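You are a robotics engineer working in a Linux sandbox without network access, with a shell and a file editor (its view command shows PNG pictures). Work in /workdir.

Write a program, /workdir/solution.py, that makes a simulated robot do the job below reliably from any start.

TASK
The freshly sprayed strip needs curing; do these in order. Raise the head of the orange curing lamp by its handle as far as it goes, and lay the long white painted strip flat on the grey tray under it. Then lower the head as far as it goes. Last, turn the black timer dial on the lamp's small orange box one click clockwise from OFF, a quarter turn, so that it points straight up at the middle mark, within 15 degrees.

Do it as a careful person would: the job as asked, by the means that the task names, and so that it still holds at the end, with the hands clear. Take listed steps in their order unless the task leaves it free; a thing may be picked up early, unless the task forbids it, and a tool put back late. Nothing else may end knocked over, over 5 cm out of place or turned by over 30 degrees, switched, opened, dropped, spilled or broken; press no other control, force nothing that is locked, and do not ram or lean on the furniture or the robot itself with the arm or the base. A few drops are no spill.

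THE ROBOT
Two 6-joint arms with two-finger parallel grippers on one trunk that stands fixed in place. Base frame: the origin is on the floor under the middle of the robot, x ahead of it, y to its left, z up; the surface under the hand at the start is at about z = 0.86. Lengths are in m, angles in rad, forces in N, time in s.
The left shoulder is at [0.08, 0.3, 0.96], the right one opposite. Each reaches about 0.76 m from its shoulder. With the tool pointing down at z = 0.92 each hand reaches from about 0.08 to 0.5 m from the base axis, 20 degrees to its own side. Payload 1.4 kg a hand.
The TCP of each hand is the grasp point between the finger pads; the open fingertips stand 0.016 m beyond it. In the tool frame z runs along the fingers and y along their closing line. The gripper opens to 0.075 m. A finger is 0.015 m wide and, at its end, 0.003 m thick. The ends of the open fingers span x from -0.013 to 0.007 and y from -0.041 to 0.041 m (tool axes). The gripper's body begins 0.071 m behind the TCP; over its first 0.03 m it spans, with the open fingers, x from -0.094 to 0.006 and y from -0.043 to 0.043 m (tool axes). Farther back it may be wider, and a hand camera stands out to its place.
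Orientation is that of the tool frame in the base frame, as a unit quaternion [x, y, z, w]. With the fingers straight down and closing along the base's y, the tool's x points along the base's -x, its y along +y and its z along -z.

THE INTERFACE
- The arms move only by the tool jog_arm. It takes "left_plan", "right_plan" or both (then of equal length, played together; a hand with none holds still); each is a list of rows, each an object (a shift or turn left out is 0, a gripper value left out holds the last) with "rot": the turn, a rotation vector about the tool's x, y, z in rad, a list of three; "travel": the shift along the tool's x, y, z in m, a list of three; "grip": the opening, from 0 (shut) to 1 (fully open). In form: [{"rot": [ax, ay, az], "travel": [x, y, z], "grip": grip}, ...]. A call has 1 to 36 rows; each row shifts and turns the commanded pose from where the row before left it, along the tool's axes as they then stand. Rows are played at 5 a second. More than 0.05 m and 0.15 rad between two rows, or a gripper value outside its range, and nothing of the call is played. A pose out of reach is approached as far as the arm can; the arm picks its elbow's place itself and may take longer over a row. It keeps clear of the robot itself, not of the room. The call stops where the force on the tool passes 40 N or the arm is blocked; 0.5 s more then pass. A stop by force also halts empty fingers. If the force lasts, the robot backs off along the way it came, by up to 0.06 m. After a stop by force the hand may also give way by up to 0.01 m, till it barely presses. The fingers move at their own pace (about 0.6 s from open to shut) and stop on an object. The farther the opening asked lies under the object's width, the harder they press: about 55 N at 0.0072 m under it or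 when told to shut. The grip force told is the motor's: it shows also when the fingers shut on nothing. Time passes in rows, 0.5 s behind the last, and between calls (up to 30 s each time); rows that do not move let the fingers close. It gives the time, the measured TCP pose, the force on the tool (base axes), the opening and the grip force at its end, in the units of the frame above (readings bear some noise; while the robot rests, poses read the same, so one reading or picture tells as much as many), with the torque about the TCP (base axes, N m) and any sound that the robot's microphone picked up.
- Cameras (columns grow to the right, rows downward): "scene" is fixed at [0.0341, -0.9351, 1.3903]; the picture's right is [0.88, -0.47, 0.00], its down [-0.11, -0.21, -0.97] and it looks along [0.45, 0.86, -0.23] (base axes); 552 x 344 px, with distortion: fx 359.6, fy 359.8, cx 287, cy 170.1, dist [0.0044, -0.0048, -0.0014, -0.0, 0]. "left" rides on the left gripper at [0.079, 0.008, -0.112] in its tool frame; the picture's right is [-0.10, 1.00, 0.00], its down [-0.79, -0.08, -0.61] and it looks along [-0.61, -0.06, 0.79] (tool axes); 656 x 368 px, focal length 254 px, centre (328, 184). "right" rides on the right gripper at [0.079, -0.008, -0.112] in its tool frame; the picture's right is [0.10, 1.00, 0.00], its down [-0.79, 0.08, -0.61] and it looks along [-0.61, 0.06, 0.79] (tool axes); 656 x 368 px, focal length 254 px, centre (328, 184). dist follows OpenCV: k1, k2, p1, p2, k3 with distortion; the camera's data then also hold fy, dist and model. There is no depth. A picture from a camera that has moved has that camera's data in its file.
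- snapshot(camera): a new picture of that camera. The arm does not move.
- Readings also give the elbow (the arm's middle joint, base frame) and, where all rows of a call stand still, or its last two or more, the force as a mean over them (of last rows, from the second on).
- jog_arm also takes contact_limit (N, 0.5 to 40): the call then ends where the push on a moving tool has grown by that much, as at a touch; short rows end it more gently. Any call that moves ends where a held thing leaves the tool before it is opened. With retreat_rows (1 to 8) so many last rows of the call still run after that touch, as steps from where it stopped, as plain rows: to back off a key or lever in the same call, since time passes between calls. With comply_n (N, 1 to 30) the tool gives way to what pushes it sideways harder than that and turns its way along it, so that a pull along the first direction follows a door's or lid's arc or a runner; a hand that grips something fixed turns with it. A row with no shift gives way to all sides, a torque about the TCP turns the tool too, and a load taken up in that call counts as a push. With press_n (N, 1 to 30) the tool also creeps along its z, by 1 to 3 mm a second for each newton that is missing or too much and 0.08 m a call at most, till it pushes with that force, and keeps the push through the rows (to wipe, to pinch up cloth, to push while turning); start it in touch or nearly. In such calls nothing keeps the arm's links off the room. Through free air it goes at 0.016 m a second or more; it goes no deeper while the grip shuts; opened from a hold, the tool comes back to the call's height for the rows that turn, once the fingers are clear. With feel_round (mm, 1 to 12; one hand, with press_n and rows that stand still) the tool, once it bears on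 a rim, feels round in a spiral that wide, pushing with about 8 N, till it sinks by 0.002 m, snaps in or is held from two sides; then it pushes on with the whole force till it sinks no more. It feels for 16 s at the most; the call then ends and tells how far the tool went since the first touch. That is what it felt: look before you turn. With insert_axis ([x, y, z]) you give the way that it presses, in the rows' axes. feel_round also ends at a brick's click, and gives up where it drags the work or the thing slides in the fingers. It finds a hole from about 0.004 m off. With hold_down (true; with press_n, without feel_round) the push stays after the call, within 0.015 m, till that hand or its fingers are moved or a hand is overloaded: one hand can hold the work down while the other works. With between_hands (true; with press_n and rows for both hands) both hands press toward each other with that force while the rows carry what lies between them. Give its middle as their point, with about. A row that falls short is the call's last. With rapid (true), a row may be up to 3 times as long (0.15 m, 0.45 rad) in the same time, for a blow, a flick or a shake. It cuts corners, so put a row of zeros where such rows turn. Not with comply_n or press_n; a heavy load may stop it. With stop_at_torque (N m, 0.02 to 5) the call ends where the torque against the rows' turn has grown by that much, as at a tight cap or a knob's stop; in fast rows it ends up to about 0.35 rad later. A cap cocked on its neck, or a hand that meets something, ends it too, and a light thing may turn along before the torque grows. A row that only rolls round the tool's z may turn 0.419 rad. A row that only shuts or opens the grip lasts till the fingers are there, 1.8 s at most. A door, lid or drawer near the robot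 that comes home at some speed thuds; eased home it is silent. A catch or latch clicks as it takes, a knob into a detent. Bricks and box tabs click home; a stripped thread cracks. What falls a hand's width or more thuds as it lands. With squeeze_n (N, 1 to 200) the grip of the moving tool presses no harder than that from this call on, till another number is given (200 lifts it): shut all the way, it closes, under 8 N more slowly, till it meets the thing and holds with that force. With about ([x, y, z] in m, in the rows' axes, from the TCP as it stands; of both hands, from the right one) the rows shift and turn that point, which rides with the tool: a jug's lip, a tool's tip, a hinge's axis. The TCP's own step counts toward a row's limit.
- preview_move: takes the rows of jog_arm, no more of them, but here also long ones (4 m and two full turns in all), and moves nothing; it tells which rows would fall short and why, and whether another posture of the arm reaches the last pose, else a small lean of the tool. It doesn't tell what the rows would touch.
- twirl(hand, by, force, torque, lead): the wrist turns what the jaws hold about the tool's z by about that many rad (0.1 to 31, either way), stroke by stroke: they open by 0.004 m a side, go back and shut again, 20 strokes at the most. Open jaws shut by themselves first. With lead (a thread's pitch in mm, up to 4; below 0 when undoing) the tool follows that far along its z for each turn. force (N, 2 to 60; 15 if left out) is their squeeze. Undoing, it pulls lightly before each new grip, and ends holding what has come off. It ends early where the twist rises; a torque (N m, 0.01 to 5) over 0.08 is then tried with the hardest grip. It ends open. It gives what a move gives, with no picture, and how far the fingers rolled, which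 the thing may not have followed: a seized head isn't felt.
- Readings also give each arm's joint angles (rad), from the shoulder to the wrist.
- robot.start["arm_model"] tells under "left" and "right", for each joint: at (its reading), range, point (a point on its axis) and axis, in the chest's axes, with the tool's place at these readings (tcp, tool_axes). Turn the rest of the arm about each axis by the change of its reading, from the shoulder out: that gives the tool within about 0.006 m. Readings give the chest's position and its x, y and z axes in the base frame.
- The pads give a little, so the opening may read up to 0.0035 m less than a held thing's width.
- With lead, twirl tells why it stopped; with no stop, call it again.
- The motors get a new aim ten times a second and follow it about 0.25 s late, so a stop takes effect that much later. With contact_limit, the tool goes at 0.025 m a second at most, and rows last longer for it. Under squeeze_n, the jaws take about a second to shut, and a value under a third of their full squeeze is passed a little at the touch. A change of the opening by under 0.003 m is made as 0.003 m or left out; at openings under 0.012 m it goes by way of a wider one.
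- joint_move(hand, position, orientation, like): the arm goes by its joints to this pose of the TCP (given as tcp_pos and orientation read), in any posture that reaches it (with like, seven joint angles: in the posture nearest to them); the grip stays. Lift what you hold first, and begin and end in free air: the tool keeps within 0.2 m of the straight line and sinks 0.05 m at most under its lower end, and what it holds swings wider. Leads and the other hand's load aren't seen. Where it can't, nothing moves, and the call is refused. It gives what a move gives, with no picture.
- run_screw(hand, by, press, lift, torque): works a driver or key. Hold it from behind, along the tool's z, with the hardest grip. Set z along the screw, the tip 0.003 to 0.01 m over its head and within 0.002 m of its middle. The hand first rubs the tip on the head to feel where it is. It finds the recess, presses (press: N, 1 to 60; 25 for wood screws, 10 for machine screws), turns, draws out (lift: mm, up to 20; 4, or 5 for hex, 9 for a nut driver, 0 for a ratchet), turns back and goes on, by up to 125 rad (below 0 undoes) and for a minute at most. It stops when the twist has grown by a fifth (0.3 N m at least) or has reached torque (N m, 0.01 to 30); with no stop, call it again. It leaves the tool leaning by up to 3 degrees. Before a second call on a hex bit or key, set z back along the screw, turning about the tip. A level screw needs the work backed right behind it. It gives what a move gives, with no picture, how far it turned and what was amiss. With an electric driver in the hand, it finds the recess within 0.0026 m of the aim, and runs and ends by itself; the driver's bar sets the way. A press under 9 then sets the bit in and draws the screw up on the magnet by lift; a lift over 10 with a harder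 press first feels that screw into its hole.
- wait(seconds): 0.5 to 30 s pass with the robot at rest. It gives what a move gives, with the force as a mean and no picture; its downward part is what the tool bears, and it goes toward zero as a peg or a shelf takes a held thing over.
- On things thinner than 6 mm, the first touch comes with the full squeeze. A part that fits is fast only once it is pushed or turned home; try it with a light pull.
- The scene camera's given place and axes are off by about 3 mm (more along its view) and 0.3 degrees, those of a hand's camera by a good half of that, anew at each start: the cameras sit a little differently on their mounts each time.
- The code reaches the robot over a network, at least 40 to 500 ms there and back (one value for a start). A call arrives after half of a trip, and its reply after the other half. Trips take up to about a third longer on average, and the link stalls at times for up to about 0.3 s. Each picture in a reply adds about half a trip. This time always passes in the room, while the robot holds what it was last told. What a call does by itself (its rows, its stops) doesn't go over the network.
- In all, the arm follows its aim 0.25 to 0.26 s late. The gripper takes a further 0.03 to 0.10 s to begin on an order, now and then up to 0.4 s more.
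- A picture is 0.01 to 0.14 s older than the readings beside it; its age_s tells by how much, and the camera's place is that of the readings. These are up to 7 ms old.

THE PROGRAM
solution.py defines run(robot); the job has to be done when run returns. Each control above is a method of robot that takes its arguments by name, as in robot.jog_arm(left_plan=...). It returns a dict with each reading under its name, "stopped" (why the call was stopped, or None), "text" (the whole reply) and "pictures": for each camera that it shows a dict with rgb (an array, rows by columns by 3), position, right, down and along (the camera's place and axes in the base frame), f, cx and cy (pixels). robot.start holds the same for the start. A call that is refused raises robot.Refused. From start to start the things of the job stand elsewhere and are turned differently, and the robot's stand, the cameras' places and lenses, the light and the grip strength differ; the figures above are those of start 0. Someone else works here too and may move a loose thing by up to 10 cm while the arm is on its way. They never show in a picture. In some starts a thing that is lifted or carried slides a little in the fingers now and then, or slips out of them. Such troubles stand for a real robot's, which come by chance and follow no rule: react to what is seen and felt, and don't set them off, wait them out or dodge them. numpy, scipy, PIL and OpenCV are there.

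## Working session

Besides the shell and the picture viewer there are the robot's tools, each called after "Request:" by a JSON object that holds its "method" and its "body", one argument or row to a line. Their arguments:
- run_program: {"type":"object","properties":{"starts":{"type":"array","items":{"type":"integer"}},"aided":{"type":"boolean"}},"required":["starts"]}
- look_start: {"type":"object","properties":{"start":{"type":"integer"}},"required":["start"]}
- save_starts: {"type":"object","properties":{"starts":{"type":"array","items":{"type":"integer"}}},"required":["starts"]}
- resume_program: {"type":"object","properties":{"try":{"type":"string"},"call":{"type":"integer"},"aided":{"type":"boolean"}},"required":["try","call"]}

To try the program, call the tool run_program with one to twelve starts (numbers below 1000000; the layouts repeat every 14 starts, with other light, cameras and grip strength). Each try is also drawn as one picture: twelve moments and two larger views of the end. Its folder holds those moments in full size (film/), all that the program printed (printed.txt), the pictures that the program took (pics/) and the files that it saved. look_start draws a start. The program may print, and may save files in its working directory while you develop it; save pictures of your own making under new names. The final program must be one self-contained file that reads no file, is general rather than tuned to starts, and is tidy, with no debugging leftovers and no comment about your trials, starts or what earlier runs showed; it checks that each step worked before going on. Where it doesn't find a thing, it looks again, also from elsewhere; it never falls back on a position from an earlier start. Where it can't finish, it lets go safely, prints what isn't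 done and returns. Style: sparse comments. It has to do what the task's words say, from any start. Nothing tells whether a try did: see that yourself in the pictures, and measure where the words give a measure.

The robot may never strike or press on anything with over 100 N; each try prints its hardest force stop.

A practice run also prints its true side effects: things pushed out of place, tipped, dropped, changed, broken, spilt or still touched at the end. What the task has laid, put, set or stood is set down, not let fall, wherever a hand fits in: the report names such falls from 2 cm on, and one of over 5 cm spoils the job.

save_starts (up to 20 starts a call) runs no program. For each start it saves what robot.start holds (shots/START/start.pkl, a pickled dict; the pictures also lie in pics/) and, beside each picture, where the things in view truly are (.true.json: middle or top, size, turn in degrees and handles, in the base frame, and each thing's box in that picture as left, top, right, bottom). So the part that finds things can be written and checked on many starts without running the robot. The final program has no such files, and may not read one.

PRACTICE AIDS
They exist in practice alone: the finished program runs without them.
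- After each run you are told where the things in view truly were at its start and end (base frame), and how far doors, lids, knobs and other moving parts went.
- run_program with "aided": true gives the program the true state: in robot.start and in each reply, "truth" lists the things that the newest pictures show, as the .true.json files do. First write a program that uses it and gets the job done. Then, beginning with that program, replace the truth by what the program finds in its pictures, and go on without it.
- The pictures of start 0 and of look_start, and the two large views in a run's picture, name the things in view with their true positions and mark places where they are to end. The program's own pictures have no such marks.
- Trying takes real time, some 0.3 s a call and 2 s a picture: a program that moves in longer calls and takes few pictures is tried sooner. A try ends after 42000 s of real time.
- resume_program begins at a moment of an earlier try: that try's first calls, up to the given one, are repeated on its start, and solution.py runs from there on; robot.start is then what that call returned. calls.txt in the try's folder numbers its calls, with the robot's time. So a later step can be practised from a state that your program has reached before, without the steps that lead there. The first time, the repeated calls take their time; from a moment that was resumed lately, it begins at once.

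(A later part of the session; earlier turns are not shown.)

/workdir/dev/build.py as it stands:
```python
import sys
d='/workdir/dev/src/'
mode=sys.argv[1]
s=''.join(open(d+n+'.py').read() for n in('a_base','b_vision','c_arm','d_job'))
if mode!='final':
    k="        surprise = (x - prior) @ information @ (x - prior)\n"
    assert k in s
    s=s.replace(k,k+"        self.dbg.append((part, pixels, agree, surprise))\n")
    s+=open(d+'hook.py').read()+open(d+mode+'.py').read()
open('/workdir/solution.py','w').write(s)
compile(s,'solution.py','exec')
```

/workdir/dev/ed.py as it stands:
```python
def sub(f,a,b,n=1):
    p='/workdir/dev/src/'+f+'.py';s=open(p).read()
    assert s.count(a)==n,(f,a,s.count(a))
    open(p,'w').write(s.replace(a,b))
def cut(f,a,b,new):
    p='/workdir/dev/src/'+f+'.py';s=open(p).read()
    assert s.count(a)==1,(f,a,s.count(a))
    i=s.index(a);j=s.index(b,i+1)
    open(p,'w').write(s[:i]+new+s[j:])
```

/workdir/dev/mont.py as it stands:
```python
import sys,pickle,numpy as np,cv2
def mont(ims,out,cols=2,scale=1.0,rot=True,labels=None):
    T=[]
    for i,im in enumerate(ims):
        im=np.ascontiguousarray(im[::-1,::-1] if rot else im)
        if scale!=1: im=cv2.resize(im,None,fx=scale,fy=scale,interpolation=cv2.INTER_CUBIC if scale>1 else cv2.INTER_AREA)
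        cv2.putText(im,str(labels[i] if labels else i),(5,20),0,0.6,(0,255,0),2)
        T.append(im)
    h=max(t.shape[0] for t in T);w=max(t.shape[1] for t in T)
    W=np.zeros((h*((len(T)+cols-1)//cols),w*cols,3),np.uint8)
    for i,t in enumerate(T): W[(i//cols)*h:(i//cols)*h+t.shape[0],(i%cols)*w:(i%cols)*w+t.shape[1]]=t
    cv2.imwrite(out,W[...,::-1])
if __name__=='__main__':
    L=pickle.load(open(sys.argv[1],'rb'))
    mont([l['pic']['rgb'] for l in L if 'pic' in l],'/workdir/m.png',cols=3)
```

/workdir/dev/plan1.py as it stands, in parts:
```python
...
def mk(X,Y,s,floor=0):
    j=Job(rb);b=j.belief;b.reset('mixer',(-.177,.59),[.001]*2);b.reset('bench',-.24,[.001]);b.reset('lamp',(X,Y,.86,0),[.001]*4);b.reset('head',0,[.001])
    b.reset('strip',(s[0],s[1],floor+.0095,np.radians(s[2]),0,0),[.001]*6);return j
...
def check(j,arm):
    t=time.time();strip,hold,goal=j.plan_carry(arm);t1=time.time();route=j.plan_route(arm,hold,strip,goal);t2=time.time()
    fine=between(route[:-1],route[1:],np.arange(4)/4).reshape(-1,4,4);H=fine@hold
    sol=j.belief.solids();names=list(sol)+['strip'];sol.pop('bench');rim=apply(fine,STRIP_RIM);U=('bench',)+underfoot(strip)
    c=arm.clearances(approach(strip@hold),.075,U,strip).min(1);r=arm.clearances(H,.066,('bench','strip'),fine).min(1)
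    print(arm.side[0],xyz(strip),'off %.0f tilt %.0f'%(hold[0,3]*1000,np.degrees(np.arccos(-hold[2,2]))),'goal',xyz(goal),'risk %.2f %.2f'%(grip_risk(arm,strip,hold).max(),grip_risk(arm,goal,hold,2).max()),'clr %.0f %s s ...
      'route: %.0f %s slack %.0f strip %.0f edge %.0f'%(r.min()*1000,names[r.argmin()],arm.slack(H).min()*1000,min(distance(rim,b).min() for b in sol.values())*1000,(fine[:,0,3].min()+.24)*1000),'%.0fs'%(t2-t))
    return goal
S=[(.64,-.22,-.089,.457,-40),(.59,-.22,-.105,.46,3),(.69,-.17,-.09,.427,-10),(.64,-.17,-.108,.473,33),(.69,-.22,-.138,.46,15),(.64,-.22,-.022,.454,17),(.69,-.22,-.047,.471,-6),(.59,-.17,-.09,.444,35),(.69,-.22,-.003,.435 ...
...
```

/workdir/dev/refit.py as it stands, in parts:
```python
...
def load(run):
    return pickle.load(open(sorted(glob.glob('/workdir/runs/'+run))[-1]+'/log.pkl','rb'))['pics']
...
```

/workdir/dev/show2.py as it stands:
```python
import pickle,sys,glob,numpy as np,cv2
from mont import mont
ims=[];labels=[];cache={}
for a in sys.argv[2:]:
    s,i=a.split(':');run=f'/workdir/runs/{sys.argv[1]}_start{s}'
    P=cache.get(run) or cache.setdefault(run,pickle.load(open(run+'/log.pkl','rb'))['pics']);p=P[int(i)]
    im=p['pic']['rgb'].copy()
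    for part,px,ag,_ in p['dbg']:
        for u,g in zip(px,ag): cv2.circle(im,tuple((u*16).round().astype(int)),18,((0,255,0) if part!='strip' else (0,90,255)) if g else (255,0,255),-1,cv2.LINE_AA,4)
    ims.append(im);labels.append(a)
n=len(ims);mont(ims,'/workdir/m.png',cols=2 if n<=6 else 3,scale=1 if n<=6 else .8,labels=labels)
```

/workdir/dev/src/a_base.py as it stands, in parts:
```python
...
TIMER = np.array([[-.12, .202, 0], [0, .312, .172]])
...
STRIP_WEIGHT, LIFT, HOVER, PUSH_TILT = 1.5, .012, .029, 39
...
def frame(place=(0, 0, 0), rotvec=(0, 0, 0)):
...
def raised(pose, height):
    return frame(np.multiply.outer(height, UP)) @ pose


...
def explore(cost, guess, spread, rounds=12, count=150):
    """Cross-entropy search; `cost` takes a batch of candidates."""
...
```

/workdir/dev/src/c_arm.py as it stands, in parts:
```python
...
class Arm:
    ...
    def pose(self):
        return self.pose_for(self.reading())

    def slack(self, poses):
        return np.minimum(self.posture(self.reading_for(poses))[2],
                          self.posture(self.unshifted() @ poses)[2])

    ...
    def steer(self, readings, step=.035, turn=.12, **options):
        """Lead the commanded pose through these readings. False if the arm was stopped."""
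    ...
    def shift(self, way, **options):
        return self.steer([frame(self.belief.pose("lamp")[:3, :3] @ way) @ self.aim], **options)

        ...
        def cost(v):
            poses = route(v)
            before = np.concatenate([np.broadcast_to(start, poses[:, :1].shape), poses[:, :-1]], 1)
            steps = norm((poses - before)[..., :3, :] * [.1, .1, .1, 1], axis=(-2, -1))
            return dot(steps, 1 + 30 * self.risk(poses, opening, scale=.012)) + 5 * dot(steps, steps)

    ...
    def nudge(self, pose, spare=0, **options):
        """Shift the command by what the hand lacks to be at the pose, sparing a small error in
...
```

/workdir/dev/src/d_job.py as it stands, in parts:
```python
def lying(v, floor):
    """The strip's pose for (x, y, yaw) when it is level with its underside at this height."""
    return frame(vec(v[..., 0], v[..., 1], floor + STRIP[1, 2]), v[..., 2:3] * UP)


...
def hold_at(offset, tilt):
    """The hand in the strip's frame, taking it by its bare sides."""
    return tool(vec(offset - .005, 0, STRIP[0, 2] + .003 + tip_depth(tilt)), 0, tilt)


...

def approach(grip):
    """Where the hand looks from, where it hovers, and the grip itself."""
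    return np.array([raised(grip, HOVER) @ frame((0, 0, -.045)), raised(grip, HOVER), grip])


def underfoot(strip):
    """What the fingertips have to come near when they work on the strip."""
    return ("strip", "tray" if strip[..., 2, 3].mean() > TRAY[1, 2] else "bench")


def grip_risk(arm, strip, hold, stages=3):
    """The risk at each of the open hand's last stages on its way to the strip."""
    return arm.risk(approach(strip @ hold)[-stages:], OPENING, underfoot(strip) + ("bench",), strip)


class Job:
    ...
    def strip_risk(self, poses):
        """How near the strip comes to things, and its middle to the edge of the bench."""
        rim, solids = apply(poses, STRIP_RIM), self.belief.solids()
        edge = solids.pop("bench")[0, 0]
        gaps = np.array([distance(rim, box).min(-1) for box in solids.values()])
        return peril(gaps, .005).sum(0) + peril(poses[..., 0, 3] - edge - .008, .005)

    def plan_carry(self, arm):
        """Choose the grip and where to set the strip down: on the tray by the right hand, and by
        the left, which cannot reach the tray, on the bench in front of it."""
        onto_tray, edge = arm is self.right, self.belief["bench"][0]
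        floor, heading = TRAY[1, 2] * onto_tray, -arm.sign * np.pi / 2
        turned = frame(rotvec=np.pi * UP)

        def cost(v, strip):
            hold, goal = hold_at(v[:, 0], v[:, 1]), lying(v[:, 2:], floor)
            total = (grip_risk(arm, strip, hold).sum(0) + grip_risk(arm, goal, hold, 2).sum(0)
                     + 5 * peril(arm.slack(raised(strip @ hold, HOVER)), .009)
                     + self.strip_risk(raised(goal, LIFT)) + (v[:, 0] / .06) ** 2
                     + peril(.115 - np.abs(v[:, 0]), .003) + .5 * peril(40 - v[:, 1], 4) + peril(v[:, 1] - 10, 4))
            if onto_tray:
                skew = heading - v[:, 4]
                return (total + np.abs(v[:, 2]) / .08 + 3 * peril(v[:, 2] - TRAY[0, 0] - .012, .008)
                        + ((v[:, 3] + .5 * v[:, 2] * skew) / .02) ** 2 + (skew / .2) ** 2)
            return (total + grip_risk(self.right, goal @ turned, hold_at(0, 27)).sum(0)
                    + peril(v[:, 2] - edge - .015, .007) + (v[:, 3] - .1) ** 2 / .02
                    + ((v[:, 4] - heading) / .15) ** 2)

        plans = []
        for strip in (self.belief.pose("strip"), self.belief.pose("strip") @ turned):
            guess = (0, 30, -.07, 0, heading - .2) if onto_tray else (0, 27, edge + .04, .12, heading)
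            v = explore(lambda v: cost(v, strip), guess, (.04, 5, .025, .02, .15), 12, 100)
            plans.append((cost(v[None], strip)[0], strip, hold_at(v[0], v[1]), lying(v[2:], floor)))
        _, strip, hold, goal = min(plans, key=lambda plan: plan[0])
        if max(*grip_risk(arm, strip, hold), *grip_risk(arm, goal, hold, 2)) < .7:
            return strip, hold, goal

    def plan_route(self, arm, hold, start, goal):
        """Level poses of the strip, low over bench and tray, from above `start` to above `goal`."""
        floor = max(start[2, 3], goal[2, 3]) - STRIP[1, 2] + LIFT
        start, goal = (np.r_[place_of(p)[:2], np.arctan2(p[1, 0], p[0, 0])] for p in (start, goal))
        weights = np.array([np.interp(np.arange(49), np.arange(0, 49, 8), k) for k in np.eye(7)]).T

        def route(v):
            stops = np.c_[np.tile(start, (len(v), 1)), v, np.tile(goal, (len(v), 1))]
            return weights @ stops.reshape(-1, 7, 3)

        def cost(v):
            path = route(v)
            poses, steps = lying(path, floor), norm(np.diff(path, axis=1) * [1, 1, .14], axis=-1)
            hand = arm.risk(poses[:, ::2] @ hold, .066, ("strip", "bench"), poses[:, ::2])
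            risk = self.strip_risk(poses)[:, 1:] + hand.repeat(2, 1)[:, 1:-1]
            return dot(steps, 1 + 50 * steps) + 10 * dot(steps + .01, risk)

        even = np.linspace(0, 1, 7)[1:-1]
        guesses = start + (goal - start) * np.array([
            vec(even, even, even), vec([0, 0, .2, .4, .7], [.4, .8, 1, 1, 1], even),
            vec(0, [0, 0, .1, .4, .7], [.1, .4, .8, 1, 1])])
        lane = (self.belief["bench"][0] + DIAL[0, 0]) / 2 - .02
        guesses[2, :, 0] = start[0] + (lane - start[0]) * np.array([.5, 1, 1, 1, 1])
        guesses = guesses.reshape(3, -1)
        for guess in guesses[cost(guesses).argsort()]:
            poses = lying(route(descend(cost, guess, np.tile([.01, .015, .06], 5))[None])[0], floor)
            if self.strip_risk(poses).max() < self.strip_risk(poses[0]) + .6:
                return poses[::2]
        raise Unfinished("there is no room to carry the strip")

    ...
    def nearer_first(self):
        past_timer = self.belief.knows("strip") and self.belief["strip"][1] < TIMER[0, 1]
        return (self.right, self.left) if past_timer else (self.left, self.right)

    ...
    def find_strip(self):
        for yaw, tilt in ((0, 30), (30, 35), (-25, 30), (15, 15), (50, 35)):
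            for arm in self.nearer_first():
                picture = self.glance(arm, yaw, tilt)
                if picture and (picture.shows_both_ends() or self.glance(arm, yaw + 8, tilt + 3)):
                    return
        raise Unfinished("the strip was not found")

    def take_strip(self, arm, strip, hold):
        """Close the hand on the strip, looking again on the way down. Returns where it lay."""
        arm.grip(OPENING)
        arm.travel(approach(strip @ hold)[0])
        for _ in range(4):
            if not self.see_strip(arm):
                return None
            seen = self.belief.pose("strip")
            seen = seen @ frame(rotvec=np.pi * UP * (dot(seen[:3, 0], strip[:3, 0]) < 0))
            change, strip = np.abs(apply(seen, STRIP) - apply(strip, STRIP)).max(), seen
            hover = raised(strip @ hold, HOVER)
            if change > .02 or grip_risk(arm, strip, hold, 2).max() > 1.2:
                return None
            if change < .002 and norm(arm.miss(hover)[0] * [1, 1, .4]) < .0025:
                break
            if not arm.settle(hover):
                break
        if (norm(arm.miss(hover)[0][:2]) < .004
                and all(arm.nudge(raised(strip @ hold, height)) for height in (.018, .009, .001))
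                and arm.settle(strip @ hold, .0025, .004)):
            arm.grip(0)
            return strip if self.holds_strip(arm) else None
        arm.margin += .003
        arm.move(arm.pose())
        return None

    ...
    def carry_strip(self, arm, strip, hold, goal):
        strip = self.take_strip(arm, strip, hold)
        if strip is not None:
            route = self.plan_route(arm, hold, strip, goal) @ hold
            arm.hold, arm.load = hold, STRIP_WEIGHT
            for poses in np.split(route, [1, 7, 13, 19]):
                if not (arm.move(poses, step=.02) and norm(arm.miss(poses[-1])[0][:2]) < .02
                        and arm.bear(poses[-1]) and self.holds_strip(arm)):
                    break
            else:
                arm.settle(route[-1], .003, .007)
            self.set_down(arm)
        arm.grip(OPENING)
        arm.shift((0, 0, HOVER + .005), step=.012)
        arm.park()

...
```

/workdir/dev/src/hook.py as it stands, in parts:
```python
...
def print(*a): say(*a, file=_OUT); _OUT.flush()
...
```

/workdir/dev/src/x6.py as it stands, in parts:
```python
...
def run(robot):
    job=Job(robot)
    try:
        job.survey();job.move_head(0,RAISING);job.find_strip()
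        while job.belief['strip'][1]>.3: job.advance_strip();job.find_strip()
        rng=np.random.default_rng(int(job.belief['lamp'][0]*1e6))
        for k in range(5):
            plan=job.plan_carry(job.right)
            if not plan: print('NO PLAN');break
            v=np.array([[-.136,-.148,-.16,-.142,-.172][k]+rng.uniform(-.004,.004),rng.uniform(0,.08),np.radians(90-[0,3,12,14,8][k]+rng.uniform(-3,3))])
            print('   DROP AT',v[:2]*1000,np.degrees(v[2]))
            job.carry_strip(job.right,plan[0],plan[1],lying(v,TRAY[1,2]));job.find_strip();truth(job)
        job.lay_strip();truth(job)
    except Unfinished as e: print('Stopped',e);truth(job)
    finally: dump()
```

Request:
{"method": "run_program", "body": {
  "starts": [1,2,6],
  "aided": true
}}

```text
start 1: the program ran to its end; ended at 358 s after 166 calls; force stops 0; side effects: filler wet is still touched; picture: runs/017_start1/film.png
truly, at the start (base frame, m): curing lamp head middle [0.629, -0.22, 1.206], slid to 0.055 (shut 0.0, open 0.1); sprayed toe strip middle [0.485, 0.24, 0.869], turned -177.0 degrees; curing tray top [0.59, -0.22, 0.875], turned -90.0 degrees; curing timer middle [0.459, 0.037, 0.92], turned to -0.0 degrees (shut 0.0, open 180.0); bare filler strip middle [0.51, -0.56, 0.869], turned -180.0 degrees; curing lamp middle [0.63, -0.164, 1.127], turned -90.0 degrees; standoff drawer middle [0.523, -0.5, 0.674], slid to 0.0 (shut 0.0, open 0.32); brush drawer middle [0.523, 0.1, 0.674], slid to 0.0 (shut 0.0, open 0.32); paint mixer middle [0.59, 0.52, 0.995], turned -90.0 degrees; booth fan switch middle [0.379, -0.713, 1.025], turned to 0.0 degrees (shut 0.0, open 90.0)
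truly, at the end (base frame, m): curing lamp head middle [0.629, -0.22, 1.261], slid to 0.0001 (shut 0.0, open 0.1); sprayed toe strip middle [0.383, -0.118, 0.87], turned 91.0 degrees; curing tray top [0.59, -0.22, 0.875], turned -90.0 degrees; curing timer middle [0.459, 0.037, 0.92], turned to 0.0 degrees (shut 0.0, open 180.0); curing lamp middle [0.63, -0.164, 1.127], turned -90.0 degrees; brush drawer middle [0.523, 0.1, 0.674], slid to 0.0 (shut 0.0, open 0.32); paint mixer middle [0.59, 0.52, 0.995], turned -90.0 degrees; paint mixer lid middle [0.628, 0.52, 1.14], turned to -0.0 degrees (shut 0.0, open 100.0)
truly, parts that move: curing lamp head slides from 0 (shut) to 100 (open) mm: 55 at the start, 0 to 55.7 on the way, 0.1 at the end; curing timer turns from 0 (shut) to 180 (open) degrees: -0 at the start, -0 to -0 on the way, 0 at the end; standoff drawer slides from 0 (shut) to 320 (open) mm: 0 at the start, 0 to 0 on the way, 0 at the end; brush drawer slides from 0 (shut) to 320 (open) mm: 0 at the start, 0 to 0 on the way, 0 at the end; booth fan switch turns from 0 (shut) to 90 (open) degrees: 0 at the start, 0 to 0 on the way, 0 at the end; paint mixer lid turns from 0 (shut) to 100 (open) degrees: -0 at the start, -0 to -0 on the way, -0 at the end; mixer stop button slides from 0 (shut) to 4 (open) mm: -0 at the start, -0 to -0 on the way, -0 at the end; mixer start button slides from 0 (shut) to 4 (open) mm: -0 at the start, -0 to -0 on the way, -0 at the end

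start 2: the program ran to its end; ended at 492 s after 261 calls; force stops 2, the hardest at 40 N; side effects: filler wet doesn't lie flat; picture: runs/017_start2/film.png
truly, at the start (base frame, m): curing lamp head middle [0.729, -0.17, 1.206], slid to 0.055 (shut 0.0, open 0.1); sprayed toe strip middle [0.6, 0.257, 0.869], turned -10.0 degrees; curing tray top [0.69, -0.17, 0.875], turned -90.0 degrees; curing timer middle [0.559, 0.087, 0.92], turned to -0.0 degrees (shut 0.0, open 180.0); bare filler strip middle [0.61, -0.51, 0.869], turned -180.0 degrees; brush drawer middle [0.623, 0.15, 0.674], slid to 0.0 (shut 0.0, open 0.32); standoff drawer middle [0.623, -0.45, 0.674], slid to 0.0 (shut 0.0, open 0.32); spray button middle [0.485, -0.663, 0.93], slid to -0.0 (shut 0.0, open 0.004); booth fan switch middle [0.479, -0.663, 1.025], turned to 0.0 degrees (shut 0.0, open 90.0); curing lamp middle [0.73, -0.114, 1.127], turned -90.0 degrees; paint mixer middle [0.69, 0.57, 0.995], turned -90.0 degrees
truly, at the end (base frame, m): curing lamp head middle [0.729, -0.17, 1.26], slid to 0.0014 (shut 0.0, open 0.1); sprayed toe strip middle [0.552, -0.142, 0.882], turned -90.0 degrees; curing tray top [0.69, -0.17, 0.875], turned -90.0 degrees; curing timer middle [0.559, 0.087, 0.92], turned to 0.0 degrees (shut 0.0, open 180.0)
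truly, parts that move: curing lamp head slides from 0 (shut) to 100 (open) mm: 55 at the start, 0 to 55.6 on the way, 1.4 at the end; curing timer turns from 0 (shut) to 180 (open) degrees: -0 at the start, -0 to -0 on the way, 0 at the end; brush drawer slides from 0 (shut) to 320 (open) mm: 0 at the start, 0 to 0 on the way, 0 at the end; standoff drawer slides from 0 (shut) to 320 (open) mm: 0 at the start, 0 to 0 on the way, 0 at the end; spray button slides from 0 (shut) to 4 (open) mm: -0 at the start, -0 to -0 on the way, -0 at the end; booth fan switch turns from 0 (shut) to 90 (open) degrees: 0 at the start, 0 to 0 on the way, 0 at the end; mixer stop button slides from 0 (shut) to 4 (open) mm: -0 at the start, -0 to -0 on the way, -0 at the end; mixer start button slides from 0 (shut) to 4 (open) mm: -0 at the start, -0 to -0 on the way, -0 at the end

start 6: the program ran to its end; ended at 170 s after 77 calls; force stops 2, the hardest at 40 N; side effects: filler wet is still touched; picture: runs/017_start6/film.png
truly, at the start (base frame, m): curing lamp head middle [0.679, -0.17, 1.206], slid to 0.055 (shut 0.0, open 0.1); sprayed toe strip middle [0.618, 0.284, 0.869], turned -163.0 degrees; curing tray top [0.64, -0.17, 0.875], turned -90.0 degrees; curing timer middle [0.509, 0.087, 0.92], turned to -0.0 degrees (shut 0.0, open 180.0); bare filler strip middle [0.56, -0.51, 0.869], turned -180.0 degrees; standoff drawer middle [0.573, -0.45, 0.674], slid to 0.0 (shut 0.0, open 0.32); brush drawer middle [0.573, 0.15, 0.674], slid to 0.0 (shut 0.0, open 0.32); curing lamp middle [0.68, -0.114, 1.127], turned -90.0 degrees; paint mixer middle [0.64, 0.57, 0.995], turned -90.0 degrees
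truly, at the end (base frame, m): curing lamp head middle [0.679, -0.17, 1.261], slid to 0.0005 (shut 0.0, open 0.1); sprayed toe strip middle [0.437, -0.059, 0.87], turned 91.0 degrees; curing tray top [0.64, -0.17, 0.875], turned -90.0 degrees; curing timer middle [0.509, 0.087, 0.92], turned to 0.0 degrees (shut 0.0, open 180.0); curing lamp middle [0.68, -0.114, 1.127], turned -90.0 degrees; brush drawer middle [0.573, 0.15, 0.674], slid to 0.0 (shut 0.0, open 0.32)
truly, parts that move: curing lamp head slides from 0 (shut) to 100 (open) mm: 55 at the start, 0.4 to 56.8 on the way, 0.5 at the end; curing timer turns from 0 (shut) to 180 (open) degrees: -0 at the start, -0 to -0 on the way, 0 at the end; standoff drawer slides from 0 (shut) to 320 (open) mm: 0 at the start, 0 to 0 on the way, 0 at the end; brush drawer slides from 0 (shut) to 320 (open) mm: 0 at the start, 0 to 0 on the way, 0 at the end; mixer stop button slides from 0 (shut) to 4 (open) mm: -0 at the start, -0 to -0 on the way, -0 at the end; mixer start button slides from 0 (shut) to 4 (open) mm: -0 at the start, -0 to -0 on the way, -0 at the end; paint mixer lid turns from 0 (shut) to 100 (open) degrees: -0 at the start, -0 to -0 on the way, -0 at the end; mix time dial turns from 0 (shut) to 120 (open) degrees: 60 at the start, 60 to 60 on the way, 60 at the end
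```

```bash
cd /workdir/dev; python3 summ.py 017; grep -h "TRUE\|DROP\|NO PLAN" ../runs/017*/dev.txt; cat ../runs/017*/printed.txt | tail
```

```text
start1 MOVE h [6: -104 460 10 2°] carry(-6,27) !8:strip q0.22 s1 !9:strip q0.24 s2 TAKEFAIL [10: -62 371 9 2°] carry(-109,43) TAKEFAIL [12: -62 371 9 2°] carry(-110,43) TAKEFAIL [14: -62 371 9 2°] carry(-111,43) TAKEFAIL [16: -62 371 9 2°] carry(-113,43) TAKEFAIL [18: -62 371 9 2°] carry(-114,44) TAKEFAIL [20: -62 371 9 2°] carry(-115,43) TAKEFAIL [22: -62 371 9 2°] carry(-116,44) TAKEFAIL [24: -62 371 9 2°] FREE SHOVE [26: -56 401 9 -7°] carry(-7,28) [29: -207 102 10 -89°] carry(-5,31) !30:lamp q0.64 s1 Stopped there is no room to carry the strip
start2 MOVE h <stopped in row 23 (right hand): > h <stopped in row 12 (right hand): > [6: -88 426 9 -10°] carry(-12,33) TAKEFAIL [8: 8 422 9 -11°] carry(-48,39) [11: -204 75 9 -89°] carry(-32,39) [14: -139 18 20 -90°] carry(-32,39) TAKEFAIL [17: -139 18 21 -90°] carry(-33,39) TAKEFAIL [20: -136 20 21 -90°] carry(-35,39) TAKEFAIL [23: -136 20 21 -90°] carry(-36,39) TAKEFAIL [26: -137 23 21 -90°] [27: -136 23 21 -90°] carry(-36,38) TAKEFAIL [30: -134 25 22 -90°] carry(-35,38) TAKEFAIL [33: -136 26 21 -90°] carry(-35,37) TAKEFAIL [36: -136 26 21 -90°] carry(-37,36) TAKEFAIL [39: -137 26 21 -90°] carry(-40,35) TAKEFAIL [42: -135 28 22 -90°] carry(-100,24) TAKEFAIL [45: -137 28 21 -90°] Stopped the strip does not lie on the tray under the head
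start6 MOVE h <stopped in row 22 (right hand): > h <stopped in row 13 (right hand): > [6: -21 454 9 17°] carry(-19,34) !8:strip q0.54 s4 !9:strip q0.59 s4 TAKEFAIL [10: -110 453 10 16°] carry(-7,28) [13: -202 111 10 -89°] carry(-12,35) Stopped there is no room to carry the strip
   DROP AT [-136.4   72. ] 92.21954314056724
   TRUE [-207.  102.   10.] 91.0 0 EST [-205.6  104.7    9.5] [-89.5   0.    0. ]
   DROP AT [-133.7   14. ] 90.40465482883144
   TRUE [-140.   18.   21.] -90.0 22 EST [-138.9   18.1   20.5] [-89.9  21.6   0. ]
   DROP AT [-147.9   64. ] 85.53966002733415
   TRUE [-140.   18.   21.] -90.0 22 EST [-139.2   18.2   20.9] [-90.   21.7  -0.1]
   DROP AT [-162.7   43.5] 77.32412008840154
   TRUE [-138.   20.   22.] -90.0 24 EST [-136.2   20.3   21.4] [-89.8  23.5   0.1]
   DROP AT [-142.3    2.5] 77.5461078994829
   TRUE [-138.   20.   22.] -90.0 24 EST [-136.    20.4   21.3] [-89.8  23.6   0.1]
   DROP AT [-172.6   26.6] 80.12073444801996
   TRUE [-138.   23.   22.] -90.0 23 EST [-136.6   23.1   21. ] [-89.8  23.2   0.1]
   TRUE [-138.   28.   22.] -90.0 23 EST [-136.8   28.    20.9] [-89.8  23.    0.1]
   DROP AT [-134.6   68.2] 89.26765487058559
   TRUE [-203.  111.   10.] 91.0 0 EST [-201.1  110.     9.5] [-89.   0.  -0.]
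```

```bash
cd /workdir/dev; f=../runs/017_start1/dev.txt; n=$(grep -n "pic 10 strip" $f | cut -d: -f1); sed -n "$n,+24p" $f | cut -c1-190; echo; f=../runs/017_start2/dev.txt; n=$(grep -n "pic 14 strip" $f | cut -d: -f1); sed -n "$n,+28p" $f | cut -c1-190;  python3 show2.py 017 1:11 1:13 2:14 2:16
```

```text
    pic 10 strip OK q1.00 n75 s1 [-61.6 370.7   9.3] [2.3 0.  0.1]
>> plan_carry
>> plan_carry
   hold [-109.     0.    11.4] tilt 43 goal [-58.3   6.   24. ] [ 0.   0.  82.4]
>> carry_strip
>> take_strip
  r t85.5 n3 at [-303.5  -31.2  218.1] lag [-1.3 -1.3  0.7] [-0.1  0.2  0.4] F [1.6 0.7 1.5] w75.0  
  r t89.1 n16 at [-213.4  323.2   99.3] lag [-12.1 -42.3  16.1] [0.2 1.8 0.3] F [ -5.3 -10.2  -3. ] w75.0  
    pic 11 lamp OK q0.94 n125 s29 [ 592.4 -218.9  860.7] [0.3]
    pic 11 strip OK q1.00 n75 s1 [-61.9 370.3   9.3] [2.3 0.  0.2]
  r t91.4 n4 at [-212.3  322.7   95.4] lag [-41.9 -43.8  44.2] [-0.7  1.7  0.1] F [-2.4 -6.1 -2.2] w75.0  
  r t92.6 n2 at [-212.3  322.7   95.5] lag [ 0.  -0.   0.1] [ 0.  -0.1 -0. ] F [-3.4 -5.9 -2.6] w75.0  
   TAKE FAILED
  r t94.0 n3 at [-212.2  322.8   95.5] lag [0.1 0.1 0.1] [ 0.  -0.1 -0. ] F [-1.9 -5.3 -1.7] w75.0  
  r t95.1 n4 at [-212.2  322.8   95.5] lag [  0.1   0.1 -33.9] [ 0.  -0.1 -0. ] F [-2.5 -5.7 -2.3] w75.0  
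  r t99.5 n13 at [-301.4  -33.3  214.2] lag [-0.3 -0.5 -3.5] [-0.4  0.3 -0.2] F [-0.8  1.2 -2.1] w75.0  
>> find_strip
  l t101.1 n4 at [-302.6  470.3  222.6] lag [-1.4 -1.  -0.1] [-0.3  0.2 -0.3] F [-0.8  1.  -1.1] w75.0  
    pic 12 lamp OK q0.97 n207 s0 [ 592.2 -218.9  860.8] [0.3]
    pic 12 mixer OK q0.96 n49 s0 [-177.4  591.3] []
    pic 12 strip OK q1.00 n76 s1 [-61.6 370.7   9.4] [2.3 0.  0.1]
>> plan_carry
>> plan_carry
   hold [-110.1    0.    11.4] tilt 43 goal [-56.8   6.5  24. ] [ 0.   0.  82.5]
>> carry_strip

    pic 14 strip OK q1.00 n82 s0 [-138.9   18.1   20.5] [-89.9  21.6   0. ]
   TRUE [-140.   18.   21.] -90.0 22 EST [-138.9   18.1   20.5] [-89.9  21.6   0. ]
>> plan_carry
   hold [-31.6   0.   11.7] tilt 39 goal [-101.9   11.9   24. ] [ 0.  0. 77.]
   DROP AT [-147.9   64. ] 85.53966002733415
>> carry_strip
>> take_strip
  r t176.3 n3 at [-400.4  -80.7  217.8] lag [-0.4  0.7  0.6] [0.  0.2 0.3] F [ 1.5 -0.1  2.2] w75.0  
  r t180.2 n16 at [-157.9  -41.6   96.3] lag [-2.   0.5  3.6] [-0.1 -0.3 -0.3] F [-4.2  1.   0.2] w75.0  
    pic 15 lamp OK q0.66 n139 s1 [ 691.1 -168.7  859.6] [0.2]
    pic 15 strip OK q1.00 n62 s0 [-139.    17.6   20.7] [-89.8  21.6  -0.1]
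  r t182.6 n3 at [-142.1  -15.3   65.9] lag [-0.8 -0.8  8.8] [ 0.3 -1.   0.2] F [ 1.  -0.9  1.5] w75.0  
  r t183.7 n2 at [-142.5  -14.5   58.7] lag [-0.  -1.3  6.9] [ 0.4 -0.8  0.3] F [-0.2 -0.6  0.4] w75.0  
    pic 16 lamp OK q0.88 n32 s1 [ 691.1 -168.6  859.6] [0.2]
    pic 16 strip OK q1.00 n60 s0 [-138.9   17.2   20.7] [-89.8  21.7  -0. ]
  r t186.0 n2 at [-141.   -13.9   50.9] lag [ 2.  -0.8  8.2] [ 0.4 -0.8  0.3] F [ 0.8 -0.7  1.5] w75.0  
  r t187.0 n2 at [-142.5  -13.8   46.9] lag [ 2.6 -0.1 14.6] [ 1.  -1.1  0.2] F [ 3.4 -1.7  6.4] w75.0  
  r t188.1 n2 at [-142.2  -13.9   45.9] lag [ 3.5  0.4 27.9] [ 1.8 -1.7  0.1] F [-0.1 -2.7 10.3] w75.0  
  r t189.2 n2 at [-142.4  -13.6   47.9] lag [-0.2  0.3  2. ] [ 0.4  0.1 -0.2] F [ 3.4 -0.3  1.4] w75.0  
  r t190.3 n2 at [-142.4  -13.9   47.9] lag [ 0.  -0.3  0. ] [ 0.   0.  -0.1] F [-0.3  0.6 -0.1] w75.0  
   TAKE FAILED
  r t191.6 n3 at [-142.4  -13.9   47.9] lag [ 0.  -0.3  0. ] [ 0.   0.  -0.1] F [0.3 0.2 0.7] w75.0  
  r t193.1 n4 at [-142.7  -13.3   74. ] lag [-0.4  0.3 -7.9] [-0.1  0.8  0. ] F [ 0.2  0.4 -2.8] w75.0  
  r t197.0 n16 at [-396.9  -81.9  215.2] lag [ 3.2 -0.3 -2.6] [-0.2  0.1  0.2] F [ 0.2 -1.  -1.9] w75.0  
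>> find_strip
  r t198.5 n4 at [-398.1  -81.2  218. ] lag [1.7 0.4 1. ] [0.1 0.2 0.1] F [ 1.1 -0.1  2.3] w75.0  
    pic 17 lamp OK q0.91 n193 s0 [ 691.2 -168.7  859.6] [0.2]
    pic 17 strip OK q1.00 n82 s0 [-139.2   18.2   20.9] [-90.   21.7  -0.1]
   TRUE [-140.   18.   21.] -90.0 22 EST [-139.2   18.2   20.9] [-90.   21.7  -0.1]
```

View /workdir/m.png

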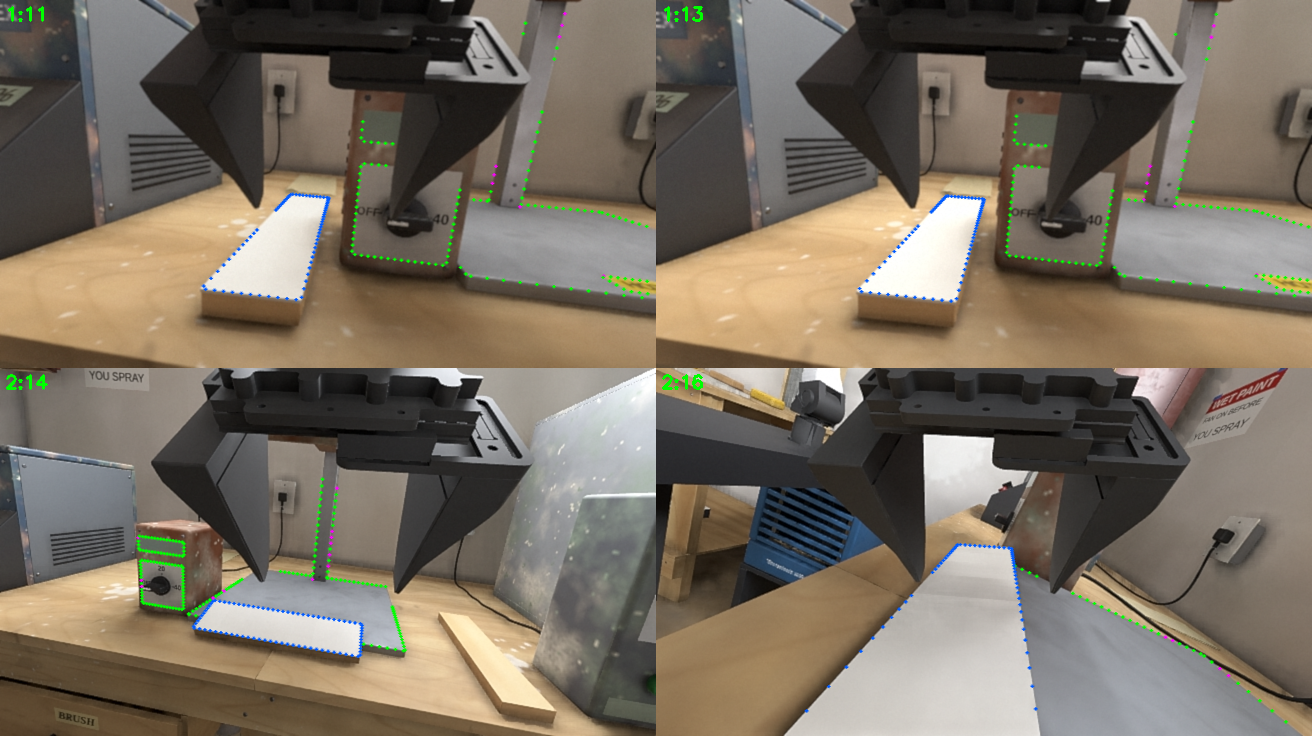

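```bash
cd /workdir/dev; python3 - <<'E'
import pickle
L=pickle.load(open('../runs/017_start1/log.pkl','rb'))['log']
for l in L:
    if abs(l['rep']['time_s']-89.1)<.06: print(l['rep']['text'][:900])
from plan1 import *
j=mk(.592,-.219,(-.0616,.3707,2.3));check(j,j.left);check(j,j.left)
E
```

```text
time_s: 89.1
left_tcp_pos: [0.2884, 0.2493, 1.0794]
left_orientation: [0.002, 0.967, -0.003, 0.256]
left_contact_force: [0.5, -0.2, 0.2]
left_wrist_torque: [-0.03, 0.02, -0.02]
left_grip_width: 0.075
left_gripper_force: 0.0
left_joint angles: [0.264, -0.367, 0.0, 1.752, 1.251, 1.693, 0.227]
left_elbow: [-0.0121, 0.3189, 1.206]
right_tcp_pos: [0.3746, 0.1057, 0.963]
right_orientation: [-0.005, 0.934, 0.023, 0.356]
right_contact_force: [-5.3, -10.2, -3.0]
right_wrist_torque: [0.06, 0.02, 0.0]
right_grip_width: 0.075
right_gripper_force: 0.1
right_joint angles: [1.033, 0.637, 0.0, 1.136, 0.897, 2.15, 0.878]
right_elbow: [0.1511, -0.148, 1.1718]
right hand out of reach, approached as far as the arm can: row 14 (row 14: the arm would meet the other arm; short by 0.018 m and 0.017 rad)
right joints allow a turn about the tool's z of: [1.047, 0.0]
chest position: [-0.0001, -0.0, 0.9599]
chest a
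l [-62. 371.   2.] off 66 tilt 32 goal [-205.  136.  -90.] risk 2.62 0.03 clr -3 timer slack 38 route: 3 timer slack 24 strip 17 edge 26 6s
l [-62. 371.   2.] off 78 tilt 34 goal [-205.  137.  -90.] risk 2.45 0.03 clr -2 timer slack 38 route: 3 timer slack 24 strip 19 edge 26 5s
```

```bash
cd /workdir/dev; python3 - <<'E'
from ed import *
cut('d_job','def approach','def underfoot','''def approach(strip, hold):
    """Where the hand looks from, where it hovers, and the grip itself."""
    hover = strip @ raised(hold, HOVER)
    return np.array([hover @ frame((0, 0, -.045)), hover, strip @ hold])


''')
sub('d_job','approach(strip @ hold)','approach(strip, hold)',2)
sub('d_job','arm.slack(raised(strip @ hold, HOVER))','arm.slack(approach(strip, hold)[1])')
sub('d_job','hover = raised(strip @ hold, HOVER)','hover = approach(strip, hold)[1]')
sub('d_job','arm.nudge(raised(strip @ hold, height))','arm.nudge(strip @ raised(hold, height))')
sub('d_job','arm.shift((0, 0, HOVER + .005), step=.012)','arm.steer([arm.aim @ inv(hold) @ raised(hold, HOVER + .005)], step=.012)')
sub('d_job','< self.strip_risk(poses[0]) + .6','< self.strip_risk(poses[[0, -1]]).max() + .6')
cut('d_job','        plans = []','        _, strip, hold, goal','''        plans, spot = [], (-.07, 0, heading - .2) if onto_tray else (edge + .04, .12, heading)
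        for strip in (self.belief.pose("strip"), self.belief.pose("strip") @ turned):
            for grip in ((0, 30), (-.1, 38)):
                if arm.slack(strip @ hold_at(*grip)) > -.1:
                    v = explore(lambda v: cost(v, strip), grip + spot, (.03, 5, .025, .02, .15), 12, 100)
                    plans.append((cost(v[None], strip)[0], strip, hold_at(*v[:2]), lying(v[2:], floor)))
''')
cut('d_job','        _, strip, hold, goal','    def plan_route','''        for _, strip, hold, goal in sorted(plans, key=lambda plan: plan[0]):
            if max(*grip_risk(arm, strip, hold), *grip_risk(arm, goal, hold, 2)) < .7:
                return strip, hold, goal
        return None

''')
sub('d_job','''        for arm in self.nearer_first():
            plan = self.plan_carry(arm)''','''        for arm in (self.right, self.left) if y < TIMER[1, 1] else (self.left,):
            plan = self.plan_carry(arm)''')
sub('x6','rng.uniform(0,.08)','rng.uniform(0,.05)')
sub('x6','[-.136,-.148,-.16,-.142,-.172][k]','[-.148,-.16,-.142,-.172,-.136][k]')
sub('x6','[0,3,12,14,8][k]','[3,12,14,8,0][k]')
E
sed -i 's/approach(strip@hold)/approach(strip,hold)/' plan1.py
python3 - <<'E'
from plan1 import *
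for X,Y,*s in [(.592,-.219,-.0616,.3707,2.3),S[0],S[9],S[11],(.64,-.22,-.06,.52,5),(.59,-.22,-.1,.38,-10)]:
    print(X,Y,end=' ');j=mk(X,Y,s);g=check(j,j.left)
for X,Y,*s in [(.69,-.22,-.21,.29,-89),(.59,-.17,-.21,.29,-89),(.69,-.17,-.21,.02,-89)]:
    print(X,Y,end=' ');j=mk(X,Y,s);g=check(j,j.right)
E
python3 build.py x6
```

```text
0.592 -0.219 l [-62. 371.   2.] off -109 tilt 40 goal [-213.   96.  -87.] risk 0.17 0.11 clr 9 timer slack 163 route: 10 timer slack 63 strip 11 edge 22 3s
0.64 -0.22 l [-89. 457. -40.] off 7 tilt 30 goal [-206.  136.  -89.] risk 0.05 0.03 clr 15 console slack 72 route: 15 console slack 24 strip 17 edge 24 4s
0.69 -0.22 l [-60. 374.   6.] off -112 tilt 40 goal [-206.   53.  -89.] risk 0.24 0.07 clr 7 timer slack 132 route: 8 timer slack 39 strip 10 edge 22 3s
0.69 -0.22 l [ 90. 440.  13.] off -113 tilt 44 goal [-213.   98.  -87.] risk 0.04 0.14 clr 17 bench slack 24 route: 17 dial slack 20 strip 11 edge 27 4s
0.64 -0.22 l [-60. 520.   5.] off -30 tilt 34 goal [-203.  100.  -89.] risk 0.38 0.02 clr 7 mixer slack 111 route: 12 mixer slack 36 strip 16 edge 27 3s
0.59 -0.22 l [-100.  380.  -10.] off -39 tilt 35 goal [-203.   94.  -89.] risk 0.27 0.02 clr 7 timer slack 187 route: 11 timer slack 78 strip 14 edge 26 3s
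0.69 -0.22 r [-210.  290.   91.] off -47 tilt 39 goal [-101.   14.   76.] risk 0.29 0.26 clr 10 dial slack 45 route: 17 tray slack 14 strip 12 edge 30 2s
0.59 -0.17 r [-210.  290.   91.] off -45 tilt 33 goal [-44.   1.  88.] risk 0.21 0.05 clr 8 dial slack 80 route: 17 tray slack 26 strip 12 edge 30 3s
0.69 -0.17 r [-210.   20.   91.] off -32 tilt 39 goal [-102.   11.   78.] risk 0.01 0.27 clr 24 strip slack 83 route: 17 tray slack 14 strip 12 edge 30 4s
```

Request:
{"method": "run_program", "body": {
  "starts": [1,2,6],
  "aided": true
}}

```text
start 1: the program ran to its end; ended at 418 s after 196 calls; force stops 0; side effects: none; picture: runs/018_start1/film.png
truly, at the start (base frame, m): curing lamp head middle [0.629, -0.22, 1.206], slid to 0.055 (shut 0.0, open 0.1); sprayed toe strip middle [0.485, 0.24, 0.869], turned -177.0 degrees; curing tray top [0.59, -0.22, 0.875], turned -90.0 degrees; curing timer middle [0.459, 0.037, 0.92], turned to -0.0 degrees (shut 0.0, open 180.0); bare filler strip middle [0.51, -0.56, 0.869], turned -180.0 degrees; curing lamp middle [0.63, -0.164, 1.127], turned -90.0 degrees; standoff drawer middle [0.523, -0.5, 0.674], slid to 0.0 (shut 0.0, open 0.32); brush drawer middle [0.523, 0.1, 0.674], slid to 0.0 (shut 0.0, open 0.32); paint mixer middle [0.59, 0.52, 0.995], turned -90.0 degrees; booth fan switch middle [0.379, -0.713, 1.025], turned to 0.0 degrees (shut 0.0, open 90.0)
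truly, at the end (base frame, m): curing lamp head middle [0.629, -0.22, 1.26], slid to 0.0014 (shut 0.0, open 0.1); sprayed toe strip middle [0.59, -0.216, 0.884], turned 90.0 degrees; curing tray top [0.59, -0.22, 0.875], turned -90.0 degrees; curing timer middle [0.459, 0.037, 0.92], turned to 0.0 degrees (shut 0.0, open 180.0); mixer stop button middle [0.431, 0.43, 0.967], slid to -0.0 (shut 0.0, open 0.004); mixer start button middle [0.431, 0.5, 0.967], slid to -0.0 (shut 0.0, open 0.004); curing lamp middle [0.63, -0.164, 1.127], turned -90.0 degrees; mix time dial middle [0.442, 0.62, 0.988], turned to 60.0 degrees (shut 0.0, open 120.0); bare filler strip middle [0.51, -0.56, 0.869], turned -180.0 degrees; paint mixer middle [0.59, 0.52, 0.995], turned -90.0 degrees; paint mixer lid middle [0.628, 0.52, 1.14], turned to -0.0 degrees (shut 0.0, open 100.0)
truly, parts that move: curing lamp head slides from 0 (shut) to 100 (open) mm: 55 at the start, 0 to 56.6 on the way, 1.4 at the end; curing timer turns from 0 (shut) to 180 (open) degrees: -0 at the start, -0 to -0 on the way, 0 at the end; standoff drawer slides from 0 (shut) to 320 (open) mm: 0 at the start, 0 to 0 on the way, 0 at the end; brush drawer slides from 0 (shut) to 320 (open) mm: 0 at the start, 0 to 0 on the way, 0 at the end; booth fan switch turns from 0 (shut) to 90 (open) degrees: 0 at the start, 0 to 0 on the way, 0 at the end; paint mixer lid turns from 0 (shut) to 100 (open) degrees: -0 at the start, -0 to -0 on the way, -0 at the end; mixer stop button slides from 0 (shut) to 4 (open) mm: -0 at the start, -0 to -0 on the way, -0 at the end; mixer start button slides from 0 (shut) to 4 (open) mm: -0 at the start, -0 to -0 on the way, -0 at the end

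start 2: the program ran to its end; ended at 404 s after 216 calls; force stops 2, the hardest at 40 N; side effects: none; picture: runs/018_start2/film.png
truly, at the start (base frame, m): curing lamp head middle [0.729, -0.17, 1.206], slid to 0.055 (shut 0.0, open 0.1); sprayed toe strip middle [0.6, 0.257, 0.869], turned -10.0 degrees; curing tray top [0.69, -0.17, 0.875], turned -90.0 degrees; curing timer middle [0.559, 0.087, 0.92], turned to -0.0 degrees (shut 0.0, open 180.0); bare filler strip middle [0.61, -0.51, 0.869], turned -180.0 degrees; brush drawer middle [0.623, 0.15, 0.674], slid to 0.0 (shut 0.0, open 0.32); standoff drawer middle [0.623, -0.45, 0.674], slid to 0.0 (shut 0.0, open 0.32); spray button middle [0.485, -0.663, 0.93], slid to -0.0 (shut 0.0, open 0.004); booth fan switch middle [0.479, -0.663, 1.025], turned to 0.0 degrees (shut 0.0, open 90.0); curing lamp middle [0.73, -0.114, 1.127], turned -90.0 degrees; paint mixer middle [0.69, 0.57, 0.995], turned -90.0 degrees
truly, at the end (base frame, m): curing lamp head middle [0.729, -0.17, 1.26], slid to 0.0011 (shut 0.0, open 0.1); sprayed toe strip middle [0.69, -0.16, 0.884], turned -90.0 degrees; curing tray top [0.69, -0.17, 0.875], turned -90.0 degrees; curing timer middle [0.559, 0.087, 0.92], turned to 0.0 degrees (shut 0.0, open 180.0)
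truly, parts that move: curing lamp head slides from 0 (shut) to 100 (open) mm: 55 at the start, 0 to 55.2 on the way, 1.1 at the end; curing timer turns from 0 (shut) to 180 (open) degrees: -0 at the start, -0 to -0 on the way, 0 at the end; brush drawer slides from 0 (shut) to 320 (open) mm: 0 at the start, 0 to 0 on the way, 0 at the end; standoff drawer slides from 0 (shut) to 320 (open) mm: 0 at the start, 0 to 0 on the way, 0 at the end; spray button slides from 0 (shut) to 4 (open) mm: -0 at the start, -0 to -0 on the way, -0 at the end; booth fan switch turns from 0 (shut) to 90 (open) degrees: 0 at the start, 0 to 0 on the way, 0 at the end; mixer stop button slides from 0 (shut) to 4 (open) mm: -0 at the start, -0 to -0 on the way, -0 at the end; mixer start button slides from 0 (shut) to 4 (open) mm: -0 at the start, -0 to -0 on the way, -0 at the end

start 6: the program ran to its end; ended at 483 s after 228 calls; force stops 2, the hardest at 40 N; side effects: none; picture: runs/018_start6/film.png
truly, at the start (base frame, m): curing lamp head middle [0.679, -0.17, 1.206], slid to 0.055 (shut 0.0, open 0.1); sprayed toe strip middle [0.618, 0.284, 0.869], turned -163.0 degrees; curing tray top [0.64, -0.17, 0.875], turned -90.0 degrees; curing timer middle [0.509, 0.087, 0.92], turned to -0.0 degrees (shut 0.0, open 180.0); bare filler strip middle [0.56, -0.51, 0.869], turned -180.0 degrees; standoff drawer middle [0.573, -0.45, 0.674], slid to 0.0 (shut 0.0, open 0.32); brush drawer middle [0.573, 0.15, 0.674], slid to 0.0 (shut 0.0, open 0.32); curing lamp middle [0.68, -0.114, 1.127], turned -90.0 degrees; paint mixer middle [0.64, 0.57, 0.995], turned -90.0 degrees
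truly, at the end (base frame, m): curing lamp head middle [0.679, -0.17, 1.259], slid to 0.0018 (shut 0.0, open 0.1); sprayed toe strip middle [0.637, -0.164, 0.884], turned 90.0 degrees; curing tray top [0.64, -0.17, 0.875], turned -90.0 degrees; curing timer middle [0.509, 0.087, 0.92], turned to 0.0 degrees (shut 0.0, open 180.0); mixer stop button middle [0.481, 0.48, 0.967], slid to -0.0 (shut 0.0, open 0.004); mixer start button middle [0.481, 0.55, 0.967], slid to -0.0 (shut 0.0, open 0.004); bare filler strip middle [0.56, -0.51, 0.869], turned -180.0 degrees; curing lamp middle [0.68, -0.114, 1.127], turned -90.0 degrees
truly, parts that move: curing lamp head slides from 0 (shut) to 100 (open) mm: 55 at the start, 0.3 to 55.7 on the way, 1.8 at the end; curing timer turns from 0 (shut) to 180 (open) degrees: -0 at the start, -0 to -0 on the way, 0 at the end; standoff drawer slides from 0 (shut) to 320 (open) mm: 0 at the start, 0 to 0 on the way, 0 at the end; brush drawer slides from 0 (shut) to 320 (open) mm: 0 at the start, 0 to 0 on the way, 0 at the end; mixer stop button slides from 0 (shut) to 4 (open) mm: -0 at the start, -0 to -0 on the way, -0 at the end; mixer start button slides from 0 (shut) to 4 (open) mm: -0 at the start, -0 to -0 on the way, -0 at the end; paint mixer lid turns from 0 (shut) to 100 (open) degrees: -0 at the start, -0 to -0 on the way, -0 at the end; mix time dial turns from 0 (shut) to 120 (open) degrees: 60 at the start, 60 to 60 on the way, 60 at the end
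```

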